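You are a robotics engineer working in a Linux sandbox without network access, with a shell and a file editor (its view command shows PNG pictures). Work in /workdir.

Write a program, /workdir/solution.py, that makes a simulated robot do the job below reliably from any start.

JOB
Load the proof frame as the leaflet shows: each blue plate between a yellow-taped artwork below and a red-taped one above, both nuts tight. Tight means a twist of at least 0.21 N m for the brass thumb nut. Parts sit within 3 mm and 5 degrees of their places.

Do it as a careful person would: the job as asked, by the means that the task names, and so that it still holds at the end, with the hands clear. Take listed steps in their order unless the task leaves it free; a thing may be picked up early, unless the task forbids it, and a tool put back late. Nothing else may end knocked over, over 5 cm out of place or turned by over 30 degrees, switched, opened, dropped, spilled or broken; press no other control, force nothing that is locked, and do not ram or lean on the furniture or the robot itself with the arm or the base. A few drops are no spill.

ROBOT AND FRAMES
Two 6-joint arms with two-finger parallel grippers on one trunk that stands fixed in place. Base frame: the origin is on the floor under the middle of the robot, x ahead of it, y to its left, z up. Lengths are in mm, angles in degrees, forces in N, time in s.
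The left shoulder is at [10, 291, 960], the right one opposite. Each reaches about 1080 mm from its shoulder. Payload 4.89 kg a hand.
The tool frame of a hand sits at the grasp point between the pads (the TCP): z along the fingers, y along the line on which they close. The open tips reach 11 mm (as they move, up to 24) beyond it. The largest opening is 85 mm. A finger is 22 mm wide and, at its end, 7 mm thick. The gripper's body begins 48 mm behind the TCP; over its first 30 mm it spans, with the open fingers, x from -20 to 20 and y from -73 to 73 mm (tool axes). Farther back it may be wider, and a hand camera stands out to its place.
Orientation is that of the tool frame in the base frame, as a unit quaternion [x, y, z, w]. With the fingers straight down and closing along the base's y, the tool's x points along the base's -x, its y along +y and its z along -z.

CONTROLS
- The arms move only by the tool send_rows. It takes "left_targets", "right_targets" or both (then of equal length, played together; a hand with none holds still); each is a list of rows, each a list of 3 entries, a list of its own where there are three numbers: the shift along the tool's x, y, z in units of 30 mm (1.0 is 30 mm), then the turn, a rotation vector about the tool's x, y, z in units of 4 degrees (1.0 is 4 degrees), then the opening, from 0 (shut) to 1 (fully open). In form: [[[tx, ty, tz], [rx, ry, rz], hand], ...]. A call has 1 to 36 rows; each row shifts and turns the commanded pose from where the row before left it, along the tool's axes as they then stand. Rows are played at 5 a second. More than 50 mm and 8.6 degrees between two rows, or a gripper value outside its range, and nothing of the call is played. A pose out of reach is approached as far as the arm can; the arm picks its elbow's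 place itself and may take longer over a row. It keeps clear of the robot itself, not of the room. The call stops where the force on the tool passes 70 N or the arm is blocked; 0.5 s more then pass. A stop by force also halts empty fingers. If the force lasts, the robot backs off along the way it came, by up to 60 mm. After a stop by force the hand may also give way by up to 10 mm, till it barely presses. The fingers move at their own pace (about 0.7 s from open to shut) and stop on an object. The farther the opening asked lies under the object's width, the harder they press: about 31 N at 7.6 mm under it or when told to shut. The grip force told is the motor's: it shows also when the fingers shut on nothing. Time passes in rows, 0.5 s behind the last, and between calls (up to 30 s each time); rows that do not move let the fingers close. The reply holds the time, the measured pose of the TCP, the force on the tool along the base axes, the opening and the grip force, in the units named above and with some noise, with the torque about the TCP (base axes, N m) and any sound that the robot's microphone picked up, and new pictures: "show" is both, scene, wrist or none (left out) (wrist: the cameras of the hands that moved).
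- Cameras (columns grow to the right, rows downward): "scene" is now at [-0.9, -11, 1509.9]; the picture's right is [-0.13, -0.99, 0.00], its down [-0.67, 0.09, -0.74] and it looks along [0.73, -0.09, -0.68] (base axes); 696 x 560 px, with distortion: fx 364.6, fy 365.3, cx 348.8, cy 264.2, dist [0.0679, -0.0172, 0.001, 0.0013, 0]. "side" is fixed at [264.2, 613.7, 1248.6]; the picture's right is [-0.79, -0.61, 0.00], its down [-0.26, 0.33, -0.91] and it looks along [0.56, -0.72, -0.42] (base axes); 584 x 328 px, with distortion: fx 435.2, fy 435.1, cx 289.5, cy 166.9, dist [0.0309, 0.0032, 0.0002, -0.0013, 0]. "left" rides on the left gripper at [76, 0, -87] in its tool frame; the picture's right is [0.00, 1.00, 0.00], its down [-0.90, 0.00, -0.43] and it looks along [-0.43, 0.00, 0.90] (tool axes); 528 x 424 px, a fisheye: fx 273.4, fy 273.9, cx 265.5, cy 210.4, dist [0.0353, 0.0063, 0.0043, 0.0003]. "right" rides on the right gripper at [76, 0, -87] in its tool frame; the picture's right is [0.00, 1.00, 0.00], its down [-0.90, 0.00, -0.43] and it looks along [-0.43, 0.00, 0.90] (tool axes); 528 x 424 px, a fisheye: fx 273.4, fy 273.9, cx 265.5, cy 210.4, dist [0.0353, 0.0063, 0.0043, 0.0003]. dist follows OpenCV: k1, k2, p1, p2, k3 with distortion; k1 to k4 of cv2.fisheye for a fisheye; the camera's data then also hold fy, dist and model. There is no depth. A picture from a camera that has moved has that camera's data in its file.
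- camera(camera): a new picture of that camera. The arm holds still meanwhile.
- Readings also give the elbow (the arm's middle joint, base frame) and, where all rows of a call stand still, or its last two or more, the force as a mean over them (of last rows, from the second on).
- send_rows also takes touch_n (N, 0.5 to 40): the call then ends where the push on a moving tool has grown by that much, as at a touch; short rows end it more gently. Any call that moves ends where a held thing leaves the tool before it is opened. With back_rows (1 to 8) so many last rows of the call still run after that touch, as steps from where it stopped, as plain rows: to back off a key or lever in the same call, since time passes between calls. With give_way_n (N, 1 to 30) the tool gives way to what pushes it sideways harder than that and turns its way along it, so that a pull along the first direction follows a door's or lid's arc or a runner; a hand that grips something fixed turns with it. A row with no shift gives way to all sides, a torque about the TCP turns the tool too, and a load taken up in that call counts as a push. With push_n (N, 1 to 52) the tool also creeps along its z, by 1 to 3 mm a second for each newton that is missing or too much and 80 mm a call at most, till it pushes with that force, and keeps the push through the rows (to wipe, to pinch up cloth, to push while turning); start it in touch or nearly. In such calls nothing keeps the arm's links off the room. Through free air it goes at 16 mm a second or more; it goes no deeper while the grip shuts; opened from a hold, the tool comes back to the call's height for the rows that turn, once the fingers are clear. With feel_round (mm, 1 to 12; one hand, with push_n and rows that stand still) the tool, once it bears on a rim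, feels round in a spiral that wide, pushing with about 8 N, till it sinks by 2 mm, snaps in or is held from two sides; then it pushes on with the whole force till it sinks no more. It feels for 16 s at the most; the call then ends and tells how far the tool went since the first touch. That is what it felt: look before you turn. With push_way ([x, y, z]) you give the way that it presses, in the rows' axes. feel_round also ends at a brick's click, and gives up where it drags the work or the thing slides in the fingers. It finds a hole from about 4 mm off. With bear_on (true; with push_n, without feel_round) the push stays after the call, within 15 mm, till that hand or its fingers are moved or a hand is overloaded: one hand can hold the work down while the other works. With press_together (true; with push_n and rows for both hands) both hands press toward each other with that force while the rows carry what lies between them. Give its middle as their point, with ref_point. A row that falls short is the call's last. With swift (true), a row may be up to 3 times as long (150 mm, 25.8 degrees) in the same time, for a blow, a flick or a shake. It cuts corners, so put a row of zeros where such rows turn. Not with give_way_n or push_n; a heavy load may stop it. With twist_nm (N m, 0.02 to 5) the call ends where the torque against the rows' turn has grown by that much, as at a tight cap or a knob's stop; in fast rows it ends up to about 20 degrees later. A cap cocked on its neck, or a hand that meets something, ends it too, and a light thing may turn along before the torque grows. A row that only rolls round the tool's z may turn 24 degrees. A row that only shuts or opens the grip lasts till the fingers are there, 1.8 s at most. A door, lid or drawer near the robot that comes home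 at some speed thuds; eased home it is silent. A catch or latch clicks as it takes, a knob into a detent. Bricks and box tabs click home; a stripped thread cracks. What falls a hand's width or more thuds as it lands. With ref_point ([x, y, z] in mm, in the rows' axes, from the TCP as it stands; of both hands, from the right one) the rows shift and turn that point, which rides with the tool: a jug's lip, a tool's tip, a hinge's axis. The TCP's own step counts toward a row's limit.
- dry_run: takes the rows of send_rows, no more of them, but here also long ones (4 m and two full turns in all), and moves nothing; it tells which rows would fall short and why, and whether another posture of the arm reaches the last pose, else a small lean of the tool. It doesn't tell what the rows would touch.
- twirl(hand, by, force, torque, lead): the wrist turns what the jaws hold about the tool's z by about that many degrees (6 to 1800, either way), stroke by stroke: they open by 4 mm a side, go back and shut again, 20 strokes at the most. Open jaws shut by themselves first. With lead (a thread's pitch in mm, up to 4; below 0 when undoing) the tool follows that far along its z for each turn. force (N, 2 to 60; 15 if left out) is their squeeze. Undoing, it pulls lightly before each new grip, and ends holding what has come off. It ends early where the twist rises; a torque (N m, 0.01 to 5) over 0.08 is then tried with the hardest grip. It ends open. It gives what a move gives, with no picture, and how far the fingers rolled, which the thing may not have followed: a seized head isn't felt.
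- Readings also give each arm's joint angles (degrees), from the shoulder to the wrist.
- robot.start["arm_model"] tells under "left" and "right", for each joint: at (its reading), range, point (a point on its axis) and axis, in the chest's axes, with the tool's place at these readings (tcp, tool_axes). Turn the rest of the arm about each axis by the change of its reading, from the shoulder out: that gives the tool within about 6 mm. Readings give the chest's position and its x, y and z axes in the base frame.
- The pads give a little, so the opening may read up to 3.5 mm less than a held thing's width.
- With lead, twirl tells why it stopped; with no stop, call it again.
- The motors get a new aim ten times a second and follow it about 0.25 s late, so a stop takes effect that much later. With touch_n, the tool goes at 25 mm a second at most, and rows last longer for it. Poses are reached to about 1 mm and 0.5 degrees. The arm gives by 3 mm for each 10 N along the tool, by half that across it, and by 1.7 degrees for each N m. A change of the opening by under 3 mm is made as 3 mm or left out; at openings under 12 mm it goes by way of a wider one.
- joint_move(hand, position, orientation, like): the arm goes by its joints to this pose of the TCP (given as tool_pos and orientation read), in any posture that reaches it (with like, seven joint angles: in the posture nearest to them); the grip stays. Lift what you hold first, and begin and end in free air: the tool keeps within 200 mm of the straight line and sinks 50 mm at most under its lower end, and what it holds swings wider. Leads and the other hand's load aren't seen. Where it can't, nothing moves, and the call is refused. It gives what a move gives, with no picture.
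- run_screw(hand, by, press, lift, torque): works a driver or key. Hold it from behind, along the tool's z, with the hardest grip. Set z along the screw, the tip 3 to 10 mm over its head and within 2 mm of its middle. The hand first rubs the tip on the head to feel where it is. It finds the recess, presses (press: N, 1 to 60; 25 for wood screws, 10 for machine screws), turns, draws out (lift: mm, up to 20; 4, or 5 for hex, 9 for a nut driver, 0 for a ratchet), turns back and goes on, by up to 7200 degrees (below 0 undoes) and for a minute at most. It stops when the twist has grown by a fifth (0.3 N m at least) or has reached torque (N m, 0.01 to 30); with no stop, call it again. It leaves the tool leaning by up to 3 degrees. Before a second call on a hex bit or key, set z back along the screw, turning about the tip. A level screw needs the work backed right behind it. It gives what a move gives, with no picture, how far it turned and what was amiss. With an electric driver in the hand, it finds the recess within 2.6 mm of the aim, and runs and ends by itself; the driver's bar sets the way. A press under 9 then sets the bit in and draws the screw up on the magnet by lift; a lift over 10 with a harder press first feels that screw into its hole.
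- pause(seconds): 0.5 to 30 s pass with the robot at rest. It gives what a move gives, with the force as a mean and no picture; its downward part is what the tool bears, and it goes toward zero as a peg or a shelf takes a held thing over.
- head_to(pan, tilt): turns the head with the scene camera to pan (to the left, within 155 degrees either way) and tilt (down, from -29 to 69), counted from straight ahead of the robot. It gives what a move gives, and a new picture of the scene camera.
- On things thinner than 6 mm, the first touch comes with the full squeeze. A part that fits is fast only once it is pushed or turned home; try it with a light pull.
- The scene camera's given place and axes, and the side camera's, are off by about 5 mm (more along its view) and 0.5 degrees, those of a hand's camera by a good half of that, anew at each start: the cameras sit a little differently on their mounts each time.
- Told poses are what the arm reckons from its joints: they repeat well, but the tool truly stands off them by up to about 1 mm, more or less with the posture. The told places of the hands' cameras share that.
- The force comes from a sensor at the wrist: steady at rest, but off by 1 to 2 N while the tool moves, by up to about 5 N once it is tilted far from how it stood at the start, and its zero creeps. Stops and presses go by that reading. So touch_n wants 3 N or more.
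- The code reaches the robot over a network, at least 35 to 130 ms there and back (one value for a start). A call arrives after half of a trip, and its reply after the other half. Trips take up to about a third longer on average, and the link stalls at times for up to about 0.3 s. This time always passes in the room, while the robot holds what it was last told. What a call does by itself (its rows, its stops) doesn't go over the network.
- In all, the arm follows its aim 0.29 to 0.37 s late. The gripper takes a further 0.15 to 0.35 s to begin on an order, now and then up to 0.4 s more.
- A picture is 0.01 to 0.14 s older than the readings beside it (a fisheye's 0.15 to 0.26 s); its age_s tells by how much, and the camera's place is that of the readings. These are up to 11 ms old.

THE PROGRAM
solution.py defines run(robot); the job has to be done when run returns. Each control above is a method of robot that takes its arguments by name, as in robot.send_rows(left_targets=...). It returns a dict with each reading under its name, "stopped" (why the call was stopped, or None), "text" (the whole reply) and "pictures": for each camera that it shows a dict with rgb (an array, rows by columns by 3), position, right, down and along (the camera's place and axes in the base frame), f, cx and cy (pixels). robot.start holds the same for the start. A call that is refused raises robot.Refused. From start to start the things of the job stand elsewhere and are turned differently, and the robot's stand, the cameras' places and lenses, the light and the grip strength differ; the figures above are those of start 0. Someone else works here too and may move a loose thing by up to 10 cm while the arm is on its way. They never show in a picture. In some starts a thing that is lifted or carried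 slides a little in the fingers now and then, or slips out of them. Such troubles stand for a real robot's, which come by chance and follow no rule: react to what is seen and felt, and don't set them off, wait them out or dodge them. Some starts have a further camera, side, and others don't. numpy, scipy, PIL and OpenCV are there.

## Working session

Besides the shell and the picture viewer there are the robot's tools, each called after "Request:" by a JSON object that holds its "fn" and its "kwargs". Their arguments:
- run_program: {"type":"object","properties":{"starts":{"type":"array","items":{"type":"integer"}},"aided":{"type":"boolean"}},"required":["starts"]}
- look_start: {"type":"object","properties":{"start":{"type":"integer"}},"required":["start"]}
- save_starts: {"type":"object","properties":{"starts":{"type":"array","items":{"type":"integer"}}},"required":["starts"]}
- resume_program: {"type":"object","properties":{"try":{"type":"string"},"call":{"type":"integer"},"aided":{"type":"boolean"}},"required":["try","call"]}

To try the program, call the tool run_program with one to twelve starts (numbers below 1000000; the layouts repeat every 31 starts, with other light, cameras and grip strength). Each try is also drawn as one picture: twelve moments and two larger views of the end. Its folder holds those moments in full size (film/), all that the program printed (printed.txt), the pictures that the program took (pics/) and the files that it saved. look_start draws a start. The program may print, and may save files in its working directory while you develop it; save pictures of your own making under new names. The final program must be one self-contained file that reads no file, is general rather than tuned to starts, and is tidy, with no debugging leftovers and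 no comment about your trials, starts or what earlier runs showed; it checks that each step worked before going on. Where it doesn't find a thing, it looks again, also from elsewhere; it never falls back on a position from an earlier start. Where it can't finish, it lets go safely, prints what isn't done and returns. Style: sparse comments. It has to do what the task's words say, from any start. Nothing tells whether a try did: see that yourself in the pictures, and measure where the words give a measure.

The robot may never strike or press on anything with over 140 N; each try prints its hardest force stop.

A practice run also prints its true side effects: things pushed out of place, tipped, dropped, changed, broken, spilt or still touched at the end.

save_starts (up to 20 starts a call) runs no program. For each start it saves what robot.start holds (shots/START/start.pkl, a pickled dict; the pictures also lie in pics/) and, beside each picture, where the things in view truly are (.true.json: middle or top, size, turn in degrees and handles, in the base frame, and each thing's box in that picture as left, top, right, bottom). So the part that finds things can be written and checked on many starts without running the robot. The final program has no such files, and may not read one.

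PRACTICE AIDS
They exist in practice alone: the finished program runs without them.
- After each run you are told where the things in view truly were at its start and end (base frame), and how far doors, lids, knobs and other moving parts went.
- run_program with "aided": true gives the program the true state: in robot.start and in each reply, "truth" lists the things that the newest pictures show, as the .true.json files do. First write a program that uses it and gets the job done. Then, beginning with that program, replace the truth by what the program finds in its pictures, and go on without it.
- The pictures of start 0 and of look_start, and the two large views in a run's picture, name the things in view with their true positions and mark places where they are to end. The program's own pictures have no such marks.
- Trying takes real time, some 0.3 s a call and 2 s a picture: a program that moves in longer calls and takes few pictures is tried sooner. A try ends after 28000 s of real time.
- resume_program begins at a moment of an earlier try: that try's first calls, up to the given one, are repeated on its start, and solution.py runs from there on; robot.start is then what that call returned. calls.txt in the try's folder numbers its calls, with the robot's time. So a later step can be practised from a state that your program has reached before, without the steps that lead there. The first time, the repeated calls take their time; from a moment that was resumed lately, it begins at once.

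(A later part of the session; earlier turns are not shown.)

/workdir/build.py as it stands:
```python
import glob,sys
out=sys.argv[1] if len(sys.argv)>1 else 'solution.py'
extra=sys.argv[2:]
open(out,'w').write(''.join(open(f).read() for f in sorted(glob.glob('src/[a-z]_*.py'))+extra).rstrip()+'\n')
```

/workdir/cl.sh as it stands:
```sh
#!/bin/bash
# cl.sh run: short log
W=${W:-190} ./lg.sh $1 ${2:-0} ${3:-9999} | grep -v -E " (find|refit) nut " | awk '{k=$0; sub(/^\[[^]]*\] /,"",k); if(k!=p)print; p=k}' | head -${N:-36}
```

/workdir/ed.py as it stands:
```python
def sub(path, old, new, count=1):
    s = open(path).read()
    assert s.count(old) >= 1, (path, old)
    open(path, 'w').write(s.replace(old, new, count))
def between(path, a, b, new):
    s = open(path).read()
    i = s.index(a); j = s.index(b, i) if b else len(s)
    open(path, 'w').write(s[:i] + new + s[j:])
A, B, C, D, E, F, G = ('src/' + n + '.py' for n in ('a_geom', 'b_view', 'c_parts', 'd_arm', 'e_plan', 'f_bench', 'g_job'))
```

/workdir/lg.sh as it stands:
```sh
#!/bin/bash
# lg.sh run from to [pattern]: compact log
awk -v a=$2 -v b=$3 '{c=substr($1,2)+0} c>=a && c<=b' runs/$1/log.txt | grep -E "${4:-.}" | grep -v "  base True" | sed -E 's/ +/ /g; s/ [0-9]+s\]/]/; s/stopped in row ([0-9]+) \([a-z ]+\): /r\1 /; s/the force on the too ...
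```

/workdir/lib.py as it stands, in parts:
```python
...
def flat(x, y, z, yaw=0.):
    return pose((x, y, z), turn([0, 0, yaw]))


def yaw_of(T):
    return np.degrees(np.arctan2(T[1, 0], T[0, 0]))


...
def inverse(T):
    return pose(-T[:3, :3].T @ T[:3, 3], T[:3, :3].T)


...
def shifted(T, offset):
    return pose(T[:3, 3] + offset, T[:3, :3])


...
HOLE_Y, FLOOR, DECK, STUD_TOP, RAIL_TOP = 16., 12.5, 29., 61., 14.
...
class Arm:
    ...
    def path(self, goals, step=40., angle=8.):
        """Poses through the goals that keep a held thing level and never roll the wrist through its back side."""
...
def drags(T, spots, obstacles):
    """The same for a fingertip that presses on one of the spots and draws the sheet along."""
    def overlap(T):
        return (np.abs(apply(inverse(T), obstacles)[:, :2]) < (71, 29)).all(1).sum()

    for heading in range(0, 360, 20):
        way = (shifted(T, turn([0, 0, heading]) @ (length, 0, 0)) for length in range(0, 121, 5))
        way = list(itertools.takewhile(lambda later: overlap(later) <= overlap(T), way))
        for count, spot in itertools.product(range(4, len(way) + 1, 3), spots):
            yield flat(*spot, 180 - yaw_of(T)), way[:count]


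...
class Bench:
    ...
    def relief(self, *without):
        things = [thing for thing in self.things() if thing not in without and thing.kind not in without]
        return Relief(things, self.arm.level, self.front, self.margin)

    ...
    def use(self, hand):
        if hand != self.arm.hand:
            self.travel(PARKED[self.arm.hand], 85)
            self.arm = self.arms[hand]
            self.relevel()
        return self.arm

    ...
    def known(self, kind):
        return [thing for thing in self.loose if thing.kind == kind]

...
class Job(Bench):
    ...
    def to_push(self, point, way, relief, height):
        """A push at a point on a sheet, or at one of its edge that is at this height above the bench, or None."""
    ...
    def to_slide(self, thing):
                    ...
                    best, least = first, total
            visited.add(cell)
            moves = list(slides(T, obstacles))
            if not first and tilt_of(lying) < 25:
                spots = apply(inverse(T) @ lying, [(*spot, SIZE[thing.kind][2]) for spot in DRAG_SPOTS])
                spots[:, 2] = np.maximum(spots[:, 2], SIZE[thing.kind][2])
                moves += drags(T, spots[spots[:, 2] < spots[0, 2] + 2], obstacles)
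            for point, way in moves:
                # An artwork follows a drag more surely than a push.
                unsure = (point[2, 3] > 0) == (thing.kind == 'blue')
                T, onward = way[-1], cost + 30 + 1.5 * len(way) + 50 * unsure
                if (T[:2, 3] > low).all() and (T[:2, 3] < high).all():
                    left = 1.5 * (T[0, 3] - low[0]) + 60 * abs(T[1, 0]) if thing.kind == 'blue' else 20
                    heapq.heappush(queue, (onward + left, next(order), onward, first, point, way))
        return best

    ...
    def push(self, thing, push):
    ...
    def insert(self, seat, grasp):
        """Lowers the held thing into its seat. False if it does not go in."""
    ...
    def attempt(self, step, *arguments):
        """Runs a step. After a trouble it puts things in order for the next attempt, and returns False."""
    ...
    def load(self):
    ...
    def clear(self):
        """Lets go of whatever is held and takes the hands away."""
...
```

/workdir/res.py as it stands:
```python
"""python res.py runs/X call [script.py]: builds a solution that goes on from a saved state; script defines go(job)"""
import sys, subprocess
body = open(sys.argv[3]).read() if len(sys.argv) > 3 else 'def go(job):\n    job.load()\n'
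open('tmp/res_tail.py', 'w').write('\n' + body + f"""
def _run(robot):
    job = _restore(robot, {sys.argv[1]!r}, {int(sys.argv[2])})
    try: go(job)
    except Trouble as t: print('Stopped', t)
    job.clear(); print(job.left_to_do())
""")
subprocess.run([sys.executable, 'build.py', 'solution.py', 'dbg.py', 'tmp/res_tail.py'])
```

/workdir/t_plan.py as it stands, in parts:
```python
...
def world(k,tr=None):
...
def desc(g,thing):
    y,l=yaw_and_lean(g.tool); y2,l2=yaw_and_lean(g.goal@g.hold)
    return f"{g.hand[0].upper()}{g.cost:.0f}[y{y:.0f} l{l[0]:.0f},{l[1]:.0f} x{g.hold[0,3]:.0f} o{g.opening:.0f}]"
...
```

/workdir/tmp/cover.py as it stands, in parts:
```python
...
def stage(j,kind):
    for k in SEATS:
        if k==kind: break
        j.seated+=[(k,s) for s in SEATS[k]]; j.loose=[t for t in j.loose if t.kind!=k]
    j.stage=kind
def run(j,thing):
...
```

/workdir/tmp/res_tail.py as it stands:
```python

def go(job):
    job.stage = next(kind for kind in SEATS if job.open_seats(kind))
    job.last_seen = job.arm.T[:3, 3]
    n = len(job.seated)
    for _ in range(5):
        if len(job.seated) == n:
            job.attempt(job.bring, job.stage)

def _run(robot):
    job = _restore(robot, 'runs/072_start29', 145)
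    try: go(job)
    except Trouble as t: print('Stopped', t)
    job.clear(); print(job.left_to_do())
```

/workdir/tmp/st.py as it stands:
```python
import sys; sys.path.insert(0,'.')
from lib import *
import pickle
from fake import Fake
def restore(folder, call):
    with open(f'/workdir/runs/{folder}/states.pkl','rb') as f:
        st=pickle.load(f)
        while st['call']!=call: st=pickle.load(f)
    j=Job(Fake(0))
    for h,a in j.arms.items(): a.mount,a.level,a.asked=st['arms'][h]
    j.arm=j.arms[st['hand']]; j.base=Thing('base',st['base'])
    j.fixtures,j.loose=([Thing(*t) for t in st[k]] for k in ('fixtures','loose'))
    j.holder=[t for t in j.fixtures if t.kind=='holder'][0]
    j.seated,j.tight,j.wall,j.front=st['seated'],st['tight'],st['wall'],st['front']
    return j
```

Request:
{"fn": "resume_program", "kwargs": {"try": "072_start29", "call": 145}}

```text
start 29: the program ran to its end; ended at 404 s after 35 calls; force stops 0; side effects: none; picture: runs/074_start29/film.png
truly, at the start (base frame, mm): proof frame base middle [828.0, -189.0, 771.0], turned 87.0 degrees; yellow-taped lower artwork middle [698.0, 206.0, 755.0], turned -103.0 degrees; red-taped upper artwork middle [987.0, 177.0, 741.0], turned -107.0 degrees; small blue test plate middle [802.0, 185.0, 754.0], turned -90.0 degrees; register pin middle [700.0, 27.0, 757.0], turned -90.0 degrees; register pin middle [700.0, -18.0, 757.0], turned -90.0 degrees; yellow-taped lower artwork middle [959.0, -496.0, 752.0], turned -79.0 degrees; red-taped upper artwork middle [805.0, -485.0, 755.0], turned -90.0 degrees; small blue test plate middle [674.0, -464.0, 754.0], turned -93.0 degrees; register pin middle [700.0, -63.0, 757.0], turned -90.0 degrees; register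 pin middle [700.0, -108.0, 757.0], turned -90.0 degrees; orange light meter middle [738.0, -58.0, 750.0], turned -180.0 degrees; clear pressure lid middle [940.0, -150.0, 758.0], turned -90.0 degrees; brass thumb nut middle [706.0, -216.0, 747.0], turned 134.0 degrees; brass thumb nut middle [699.0, -352.0, 747.0], turned 7.0 degrees
truly, at the end (base frame, mm): proof frame base middle [828.0, -189.0, 771.0], turned 87.0 degrees; yellow-taped lower artwork middle [698.0, 206.0, 755.0], turned -103.0 degrees; red-taped upper artwork middle [987.0, 177.0, 741.0], turned -107.0 degrees; small blue test plate middle [802.0, 185.0, 754.0], turned -90.0 degrees; register pin middle [819.0, -32.0, 770.0], turned -2.0 degrees; register pin middle [814.0, -154.0, 770.0], turned -122.0 degrees; yellow-taped lower artwork middle [824.0, -285.0, 770.0], turned 88.0 degrees; red-taped upper artwork middle [805.0, -485.0, 755.0], turned -90.0 degrees; small blue test plate middle [674.0, -464.0, 754.0], turned -93.0 degrees; register pin middle [810.0, -222.0, 770.0], turned -47.0 degrees; register pin middle [805.0, -344.0, 770.0], turned -168.0 degrees; orange light meter middle [828.0, -189.0, 763.0], turned -93.0 degrees; clear pressure lid middle [940.0, -150.0, 758.0], turned -90.0 degrees; brass thumb nut middle [706.0, -216.0, 747.0], turned 134.0 degrees; brass thumb nut middle [699.0, -352.0, 747.0], turned 7.0 degrees; red mesh tin middle [755.0, 690.0, 749.0], turned -90.0 degrees
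['1 x yellow-taped artwork', '2 x blue plate', '2 x red-taped artwork', '1 x lid', '2 x thumb nut', 'tightening 2 x thumb nut']
```

```bash
cd /workdir; ./cl.sh 074_start29; cat > tmp/go_lid.py <<'E'
def go(job):
    job.stage = 'lid'; job.last_seen = job.arm.T[:3, 3]
    lid = job.known('lid')[0]; job.use('right')
    T = flat(*lid.T[:2, 3], job.arm.level + RAIL_TOP, yaw_of(lid.T))
    way = [shifted(T, (l, 0, 0)) for l in range(0, 29, 4)]
    p = job.to_push(inverse(T) @ flat(*(T[:3, 3] + (-20, 0, 8)), 180), way, job.relief(lid), 0)
    job.push(lid, p); job.failed.clear()
    n = len(job.seated)
    for _ in range(4):
        if len(job.seated) == n:
            job.attempt(job.bring, job.stage)
E
python res.py runs/071_start23 317 tmp/go_lid.py
```

```text
[147 p2] == bring yellow
[147 p2] PUSH-DRAG yellow [ 959.4 -496.9 749.7] y-79.2 t13.8 -> right [ 937 -484.5 782.7] y-40 l[-23 19.3] goal [ 931.4 -496.9 753.6] y-79.2 t0.0
[149 p3] refit yellow [ 958.9 -495.9 750.1] y-79 t14.3 d [-1.1 -0.4 0.3] [-0.4 0.3 0.3] 0.98
[153 p5] refit yellow [ 959 -496.5 749.4] y-79.1 t14.2 d [-0.4 -0.2 -0.3] [-0.4 0 0.1] 0.96
[153 p5] PUSH-DRAG yellow [ 959 -496.5 749.4] y-79.1 t14.2 -> right [ 936.7 -484.5 782.7] y-40 l[-23 19.3] goal [ 931 -496.5 753.6] y-79.1 t0.0
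[157 p5] {'touch_n': 3} [936.7, -484.5, 782.9] F [2.1, -1.7, 0.9] op 0 r9 touch
[162 p6] refit yellow [ 933.6 -496.9 753 ] y-78.8 t0.2 d [ 0.9 2.5 -0.6] [ 0.2 -0.1 0.3] 1.0
[162 p6] plan yellow [ 933.6 -496.9 753 ] y-78.8 t0.2 -> right c45 [ 929.9 -478.1 768.9] y101 l[-3.1 15.7] o70 hold[-19.1 0.1 16 ] goal [ 823 -284.3 768.6] y87.2 t0 end [ 822 -303.4 784.6] y
[167 p6] weight yellow 0.6
[169 p7] refit yellow [ 933.7 -496.9 783.8] y-78.9 t0.3 d [ 0.3 0 0.6] [-0.4 0.4 -0.2] 1.0
[169 p7] took yellow op 56 hold [-19.8 -0.1 14.6]
[174 p8] refit yellow [ 823 -284.8 803.6] y87.4 t0.5 d [ 0 0 0.1] [0.3 0 0 ] 0.94
[176 p8] {'touch_n': 4.5} [822.9, -304.4, 783.4] F [-0.3, 0.5, -0.1] op 56 r16 touch
[176 p8] insert True err [-0.3 -0.8 0.2] [0.1 0.2 0.2]
[179 p9] refit yellow [ 823.4 -284.9 768.8] y87.4 t0.8 d [-0.3 0.3 0.2] [-0.5 0.6 0.2] 1.0
[179 p9] lies_right yellow True [-0.3 0.3 0.2]
[180 p9] end 73 cpu 3
```

Request:
{"fn": "resume_program", "kwargs": {"try": "071_start23", "call": 317}}

```text
start 23: the program ran to its end; ended at 808 s after 45 calls; force stops 0; side effects: none; picture: runs/075_start23/film.png
truly, at the start (base frame, mm): proof frame base middle [862.0, -118.0, 771.0], turned -88.0 degrees; yellow-taped lower artwork middle [755.0, 215.0, 755.0], turned -92.0 degrees; red-taped upper artwork middle [1051.0, 215.0, 741.0], turned -98.0 degrees; small blue test plate middle [856.0, 218.0, 754.0], turned -94.0 degrees; register pin middle [750.0, 77.0, 757.0], turned -90.0 degrees; register pin middle [750.0, 32.0, 757.0], turned -90.0 degrees; yellow-taped lower artwork middle [935.0, -418.0, 755.0], turned -96.0 degrees; red-taped upper artwork middle [852.0, -416.0, 755.0], turned -90.0 degrees; small blue test plate middle [776.0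, -456.0, 754.0], turned -89.0 degrees; register pin middle [750.0, -13.0, 757.0], turned -90.0 degrees; register pin middle [750.0, -58.0, 757.0], turned -90.0 degrees; orange light meter middle [699.0, -318.0, 750.0], turned -50.0 degrees; clear pressure lid middle [990.0, -100.0, 758.0], turned -90.0 degrees; brass thumb nut middle [765.0, -106.0, 747.0], turned 10.0 degrees; brass thumb nut middle [712.0, -207.0, 747.0], turned -74.0 degrees
truly, at the end (base frame, mm): proof frame base middle [861.0, -119.0, 771.0], turned -88.0 degrees; yellow-taped lower artwork middle [858.0, -24.0, 770.0], turned -88.0 degrees; red-taped upper artwork middle [858.0, -23.0, 774.0], turned -88.0 degrees; small blue test plate middle [858.0, -23.0, 772.0], turned -88.0 degrees; register pin middle [872.0, 38.0, 770.0], turned -179.0 degrees; register pin middle [876.0, -84.0, 770.0], turned -43.0 degrees; yellow-taped lower artwork middle [864.0, -213.0, 770.0], turned -88.0 degrees; red-taped upper artwork middle [864.0, -213.0, 774.0], turned -88.0 degrees; small blue test plate middle [864.0, -213.0, 772.0], turned -88.0 degrees; register pin middle [878.0, -152.0, 770.0], turned -133.0 degrees; register pin middle [882.0, -274.0, 770.0], turned 179.0 degrees; orange light meter middle [861.0, -119.0, 763.0], turned -136.0 degrees; clear pressure lid middle [861.0, -118.0, 780.0], turned -88.0 degrees; brass thumb nut middle [765.0, -106.0, 747.0], turned 10.0 degrees; brass thumb nut middle [712.0, -207.0, 747.0], turned -74.0 degrees
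['2 x thumb nut', 'tightening 2 x thumb nut']
```

```bash
cd /workdir; ./cl.sh 075_start23; cat > tmp/t_sl.py <<'E'
import sys; sys.path.insert(0,'.'); sys.path.insert(0,'tmp')
from cover import *
for k in map(int,sys.argv[1:]):
    for kind in ('yellow','red'):
        for i in range(2):
            j=world(k); stage(j,kind); j.front=-np.inf
            th=j.known(kind)[i]
            if th.T[2,3]>742: continue
            d=f'L{k} {kind} {th.T[:2,3]} y{yaw_of(th.T):.0f}'; t0=time.time(); costs=[]
            pl=j.plan
            def plan(*a):
                g=pl(*a)
                if isinstance(g,Grasp): costs.append(desc(g,th))
                return g
            j.plan=plan
            ok,out=run(j,th); print(ok,d,' '.join(out),costs[:1],f'{time.time()-t0:.0f}s',flush=True)
E
python tmp/t_sl.py 3 4 8 11 15 17 18 20 22 23 27 28 29 30
```

```text
[323 p2] {'touch_n': 3} [978.5, -97.7, 787.8] F [0.2, 1.4, 1.2] op 0 r6 touch
[325 p2] == bring lid
[325 p2] PUSH-DRAG lid [1022 -98.1 752.7] y90.5 t0 -> right [1000.3 -99.9 786.9] y-0 l[-22 0] goal [994 -98.1 752.7] y90.5 t0.0
[330 p4] refit lid [1018.3 -98.7 752.8] y89.8 t0.3 d [-0.6 3.7 0 ] [ 0.3 0 -0.7] 0.9
[330 p4] PUSH-DRAG lid [1018.3 -98.7 752.7] y-90.2 t0 -> right [996.6 -99.9 786.9] y-0 l[-22 0] goal [990.3 -98.7 752.7] y-90.2 t0.0
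[334 p4] {'touch_n': 3} [996.8, -99.1, 787.9] F [-0.1, 1.3, 0.9] op 0 r6 touch
[341 p6] refit lid [991 -98.3 753.2] y-89.6 t0.7 d [-0.3 0.7 0.5] [-0.6 -0.2 0.7] 0.8
[341 p6] plan lid [991.4 -98.9 752.7] y-89.4 t0 -> right c83 [ 990 -113.1 766.4] y-87 l[ -7.5 -35.2] o71 hold[14.3 0 13.8] goal [ 861.5 -118.1 774.7] y-88.3 t0 end [ 861.9 -132.4 788.5] y-88
[345 p6] {'touch_n': 3} [990.7, -111.3, 765.1] F [1.1, 2.4, 2.1] op 70.3 r7 touch
[348 p6] weight lid 2.1
[350 p7] took lid op 56.5 hold [13.9 0 14.6]
[356 p8] {'touch_n': 4.5} [862.1, -133, 793.5] F [1.4, 1.9, -0.7] op 56.5 r16 touch
[357 p8] {'push_n': 9, 'feel_round': 3.5} [860.8, -130.9, 788.4] F [1.4, 0.9, 1.1] op 56.5 r6 it sank and bears again, or is held from two sides
[357 p8] insert True err [-1.6 0.4 -0.4] [6 1.7 0.2]
[361 p9] lies_right lid True [-0.3 0.8 -0.5]
[362 p9] end 155 cpu 4
True L3 red [1019.  221.] y-125 drag[1011.  265.] relay ['L61[y-125 l-17,-25 x8 o70]'] 7s
True L4 red [1005.  149.] y-105 drag[1019.  154.] push[996. 154.] relay ['L57[y106 l-8,29 x-1 o70]'] 42s
True L8 red [1017.  163.] y-95 push[1000.  162.] relay ['L57[y108 l-9,29 x-1 o70]'] 6s
True L11 yellow [ 976. -563.] y-90 relay ['R89[y90 l-0,20 x-56 o70]'] 1s
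True L11 red [991.  59.] y-92 drag[988.  74.] push[978. 134.] relay ['L55[y-66 l-2,4 x-59 o70]'] 23s
True L15 yellow [1023. -567.] y-72 relay ['R86[y108 l-12,38 x-11 o70]'] 2s
True L15 red [1001.  101.] y-93 drag[978. 120.] push[973. 168.] relay ['L46[y107 l-5,15 x3 o70]'] 31s
True L17 yellow [ 987. -491.] y-105 drag[1002. -491.] push[ 985. -489.] relay ['R106[y98 l-5,35 x55 o70]'] 42s
True L18 red [1003.  185.] y-72 relay ['L65[y108 l-9,29 x-1 o70]'] 2s
True L20 red [1011.  189.] y-96 push[1005.  250.] relay ['L52[y110 l-8,24 x1 o70]'] 9s
True L22 red [1005.  191.] y-120 drag[1018.  265.] relay ['L121[y-120 l-22,-39 x64 o63]'] 41s
True L23 red [1051.  215.] y-98 drag[1033.  318.] push[1016.  318.] relay ['L69[y105 l-10,39 x-4 o70]'] 21s
True L27 red [988. 148.] y-101 drag[980. 161.] push[980. 222.] relay ['L54[y105 l-1,4 x-59 o70]'] 27s
True L28 yellow [1015. -506.] y-94 push[ 986. -508.] relay ['R61[y106 l-7,24 x16 o63]'] 10s
True L29 red [987. 177.] y-107 push[992. 238.] relay ['L65[y99 l-4,30 x-1 o63]'] 28s
True L30 yellow [1004. -455.] y-85 drag[ 976. -445.] ['R36[y-85 l-0,-0 x-30 o70]'] 4s
```

```bash
cd /workdir; python - <<'E'
from ed import *
sub(G,'''                # An artwork follows a drag more surely than a push.
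                unsure = (point[2, 3] > 0) == (thing.kind == 'blue')
                T, onward = way[-1], cost + 30 + 1.5 * len(way) + 50 * unsure
                if (T[:2, 3] > low).all() and (T[:2, 3] < high).all():
''','''                T, presses = way[-1], point[2, 3] > 0
                onward = cost + 30 + 1.5 * len(way) + presses * (60 if thing.kind == 'blue' else -15)
                tips_off = presses and (T @ point)[0, 3] < low[0]
                if (T[:2, 3] > low).all() and (T[:2, 3] < high).all() and not tips_off:
''')
E
python build.py lib.py; (python tmp/t_sl.py 3 4 8 11 15 17 > tmp/o1.txt &) ; sleep 3; python tmp/t_sl.py 20 22 23 27 28 29 30; cat tmp/o1.txt; cat > tmp/t20c.py <<'E'
import sys; sys.path.insert(0,'.'); sys.path.insert(0,'tmp')
from cover import *
from st import restore
j=restore('071_start20',141); j.stage='yellow'
th=min(j.known('yellow'),key=lambda t:t.T[1,3]); th.T=np.load('tmp/T20.npy'); print(run(j,th))
E
python tmp/t20c.py
```

```text
True L20 red [1011.  189.] y-96 push[1005.  250.] relay ['L52[y110 l-8,24 x1 o70]'] 20s
True L22 red [1005.  191.] y-120 drag[1018.  265.] relay ['L121[y-120 l-22,-39 x64 o63]'] 32s
True L23 red [1051.  215.] y-98 drag[1033.  318.] push[1016.  318.] relay ['L69[y105 l-10,39 x-4 o70]'] 42s
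True L27 red [988. 148.] y-101 drag[980. 161.] push[980. 222.] relay ['L54[y105 l-1,4 x-59 o70]'] 30s
True L28 yellow [1015. -506.] y-94 drag[ 981. -535.] push[ 979. -500.] relay ['R66[y101 l-2,9 x-42 o70]'] 26s
True L29 red [987. 177.] y-107 drag[1021.  206.] push[992. 205.] relay ['L49[y113 l-8,18 x2 o70]'] 50s
True L30 yellow [1004. -455.] y-85 drag[ 976. -445.] ['R36[y-85 l-0,-0 x-30 o70]'] 5s
True L3 red [1019.  221.] y-125 drag[1011.  265.] relay ['L61[y-125 l-17,-25 x8 o70]'] 9s
True L4 red [1005.  149.] y-105 drag[1019.  154.] push[996. 154.] relay ['L57[y106 l-8,29 x-1 o70]'] 60s
True L8 red [1017.  163.] y-95 push[1000.  162.] relay ['L57[y108 l-9,29 x-1 o70]'] 13s
True L11 yellow [ 976. -563.] y-90 relay ['R89[y90 l-0,20 x-56 o70]'] 2s
True L11 red [991.  59.] y-92 drag[988.  74.] push[978. 134.] relay ['L55[y-66 l-2,4 x-59 o70]'] 28s
True L15 yellow [1023. -567.] y-72 relay ['R86[y108 l-12,38 x-11 o70]'] 2s
True L15 red [1001.  101.] y-93 drag[978. 120.] push[973. 168.] relay ['L46[y107 l-5,15 x3 o70]'] 36s
(True, ['drag[ 998. -457.]', 'push[ 981. -455.]', 'relay'])
```

```bash
cd /workdir; python -m cProfile -s cumtime tmp/t_sl.py 29 | grep -E "lib.py|True" | head -14 | cut -c1-140
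```

```text
True L29 red [987. 177.] y-107 drag[1021.  206.] push[992. 205.] relay ['L49[y113 l-8,18 x2 o70]'] 71s
        4    0.088    0.022   70.851   17.713 lib.py:1754(plan)
        2    0.570    0.285   66.309   33.154 lib.py:1696(to_slide)
    45663    1.137    0.000   43.167    0.001 lib.py:1149(slides)
   131844   13.596    0.000   40.252    0.000 lib.py:1132(give)
      718    0.045    0.000   15.494    0.022 lib.py:1672(cost_to_take)
      725    0.126    0.000   11.980    0.017 lib.py:1005(grasps)
      725    2.471    0.003   11.387    0.016 lib.py:1039(edge_grasps)
     4960    0.483    0.000    6.386    0.001 lib.py:976(strain)
     1450    5.696    0.004    5.775    0.004 lib.py:996(euler)
     9920    1.518    0.000    5.677    0.001 lib.py:713(spare_reach)
   148149    5.022    0.000    5.084    0.000 lib.py:57(apply)
     1608    0.223    0.000    4.232    0.003 lib.py:1683(to_push)
        7    0.022    0.003    3.447    0.492 lib.py:1577(best_grasp)
```

```bash
cd /workdir; python - <<'E'
from ed import *
sub(E,"for heading in range(0, 360, 20):\n        way = (shifted","for heading in range(0, 360, 30):\n        way = (shifted")
sub(G,"if thing.kind == 'blue' else 20","if thing.kind == 'blue' else 45")
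E
python build.py lib.py; (python tmp/t_sl.py 3 4 8 11 15 17 > tmp/o1.txt &) ; sleep 3; python tmp/t_sl.py 20 22 23 27 28 29 30; python tmp/t20c.py; cat tmp/o1.txt; (python tmp/cover.py art 0 20 > tmp/o2.txt &); sleep 3; python tmp/cover.py art 20 40 | cut -c1-130; sleep 20; cut -c1-130 tmp/o2.txt
```

```text
True L20 red [1011.  189.] y-96 push[1008.  237.] relay ['L62[y104 l-9,34 x-3 o70]'] 9s
True L22 red [1005.  191.] y-120 drag[1031.  206.] push[1016.  217.] relay ['L68[y-133 l-24,-26 x10 o70]'] 30s
True L23 red [1051.  215.] y-98 drag[1051.  305.] push[1022.  300.] relay ['L62[y122 l-5,8 x-55 o70]'] 34s
True L27 red [988. 148.] y-101 drag[980. 161.] push[982. 209.] relay ['L60[y99 l-1,9 x-55 o70]'] 23s
True L28 yellow [1015. -506.] y-94 push[ 986. -508.] relay ['R61[y106 l-7,24 x16 o63]'] 10s
True L29 red [987. 177.] y-107 drag[1017.  177.] push[994. 178.] relay ['L58[y104 l-7,29 x-1 o70]'] 32s
True L30 yellow [1004. -455.] y-85 drag[ 978. -440.] ['R39[y-85 l-0,2 x-31 o70]'] 5s
(True, ['drag[ 997. -477.]', 'push[ 980. -475.]', 'relay'])
True L3 red [1019.  221.] y-125 drag[993. 206.] relay ['L62[y-125 l-20,-29 x3 o70]'] 7s
True L4 red [1005.  149.] y-105 drag[1020.  149.] push[997. 149.] relay ['L58[y106 l-8,29 x-1 o70]'] 30s
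True L8 red [1017.  163.] y-95 push[1000.  162.] relay ['L57[y108 l-9,29 x-1 o70]'] 10s
True L11 yellow [ 976. -563.] y-90 relay ['R89[y90 l-0,20 x-56 o70]'] 3s
True L11 red [991.  59.] y-92 drag[1017.   74.] push[1000.   72.] relay ['L67[y111 l-12,33 x-10 o70]'] 27s
True L15 yellow [1023. -567.] y-72 relay ['R86[y108 l-12,38 x-11 o70]'] 3s
True L15 red [1001.  101.] y-93 drag[1016.  101.] push[999.  99.] relay ['L64[y110 l-12,33 x-3 o70]'] 33s
True L17 yellow [ 987. -491.] y-105 drag[1002. -491.] push[ 985. -489.] relay ['R106[y98 l-5,35 x55 o70]'] 46s
OK   20 L14 lid940,-200 yellow [1036. -497.] y-123 drag[1036. -512.] push[1009. -500.] push[ 980. -498.] relay 55s
OK   21 L4 lid940,-150 red [1024. -478.] y-51 relay 2s
OK   22 L12 lid940,-150 yellow [1025. -545.] y-73 relay 3s
OK   23 L0 lid940,-150 red [1038. -450.] y-75 drag[ 999. -473.] relay 7s
OK   24 L6 lid990,-200 yellow [1076. -556.] y-79 drag[1046. -504.] push[1038. -506.] push[1034. -507.] relay 47s
OK   26 L13 lid940,-150 yellow [983. 176.] y-85 drag[983. 221.] relay 16s
OK   27 L0 lid940,-150 red [1035.  218.] y-79 drag[1005.  218.] relay 6s
OK   28 L10 lid940,-150 red [1047.  195.] y-101 push[1007.  194.] relay 8s
OK   29 L14 lid940,-200 yellow [1078.   99.] y-115 drag[1041.  164.] push[1023.  179.] relay 26s
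OK   30 L1 lid940,-150 yellow [987. 238.] y-71 relay 3s
OK   31 L8 lid940,-150 red [1039.  211.] y-103 push[1016.  210.] relay 9s
OK   32 L14 lid940,-200 yellow [1066.  132.] y-52 relay 4s
OK   33 L14 lid940,-200 yellow [ 990. -597.] y-107 drag[1020. -545.] push[ 997. -543.] relay 22s
OK   34 L1 lid940,-150 yellow [1099.  163.] y-67 drag[1024.  163.] relay 6s
OK   35 L1 lid940,-150 yellow [1077. -520.] y-135 drag[1047. -469.] push[1030. -445.] push[1025. -422.] relay 43s
OK   36 L6 lid990,-200 yellow [1078.  189.] y-92 drag[1052.  204.] push[1030.  199.] relay 22s
OK   37 L2 lid940,-100 red [1044. -452.] y-102 drag[1005. -429.] push[ 988. -429.] relay 42s
OK   38 L3 lid940,-100 yellow [1024.  352.] y-117 relay 2s
OK   39 L15 lid940,-250 red [1017.  128.] y-59 relay 12s
OK   0 L13 lid940,-150 red [1056. -498.] y-80 drag[ 996. -498.] relay 6s
OK   1 L7 lid940,-150 red [1050. -550.] y-93 drag[1011. -527.] push[1000. -528.] relay 12s
OK   2 L13 lid940,-150 yellow [992. 223.] y-83 relay 3s
OK   3 L12 lid940,-150 yellow [1047.  194.] y-94 push[1018.  191.] relay 8s
OK   4 L11 lid940,-250 red [993.  53.] y-86 drag[1006.   60.] push[995.  58.] relay 18s
OK   5 L10 lid940,-150 red [1065. -517.] y-105 drag[1013. -487.] push[ 990. -486.] relay 29s
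OK   6 L7 lid940,-150 red [1018.  243.] y-72 relay 2s
OK   7 L15 lid940,-250 red [1074.   74.] y-59 relay 11s
FAIL 8 L11 lid940,-250 yellow [1106.  142.] y-90 m0 5s
FAIL 9 L6 lid990,-200 red [1124. -592.] y-79 m0 5s
OK   10 L12 lid940,-150 red [1067.  162.] y-117 drag[1054.  170.] push[1033.  191.] relay 19s
OK   11 L2 lid940,-100 yellow [1024. -496.] y-75 drag[1009. -496.] relay 7s
OK   12 L9 lid990,-100 yellow [1053.  201.] y-105 drag[1053.  306.] push[1030.  306.] relay 56s
OK   13 L14 lid940,-200 red [1038. -569.] y-54 relay 3s
OK   14 L2 lid940,-100 red [1024. -505.] y-88 drag[ 994. -505.] push[ 990. -505.] relay 11s
OK   15 L14 lid940,-200 red [1061. -543.] y-101 drag[1016. -543.] push[ 999. -542.] relay 22s
OK   16 L8 lid940,-150 red [1006.  153.] y-113 drag[1019.  160.] push[996. 164.] relay 39s
OK   17 L11 lid940,-250 red [1041. -600.] y-94 drag[1028. -593.] push[ 999. -595.] relay 17s
OK   18 L14 lid940,-200 yellow [1056. -553.] y-73 drag[1011. -553.] relay 6s
OK   19 L9 lid990,-100 yellow [1098.  266.] y-78 drag[1072.  281.] push[1045.  271.] relay 17s
```

```bash
cd /workdir; python build.py solution.py dbg.py; cp -r src old/src_v11; awk 'length>120' src/*.py
```

```text
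(no output)
```

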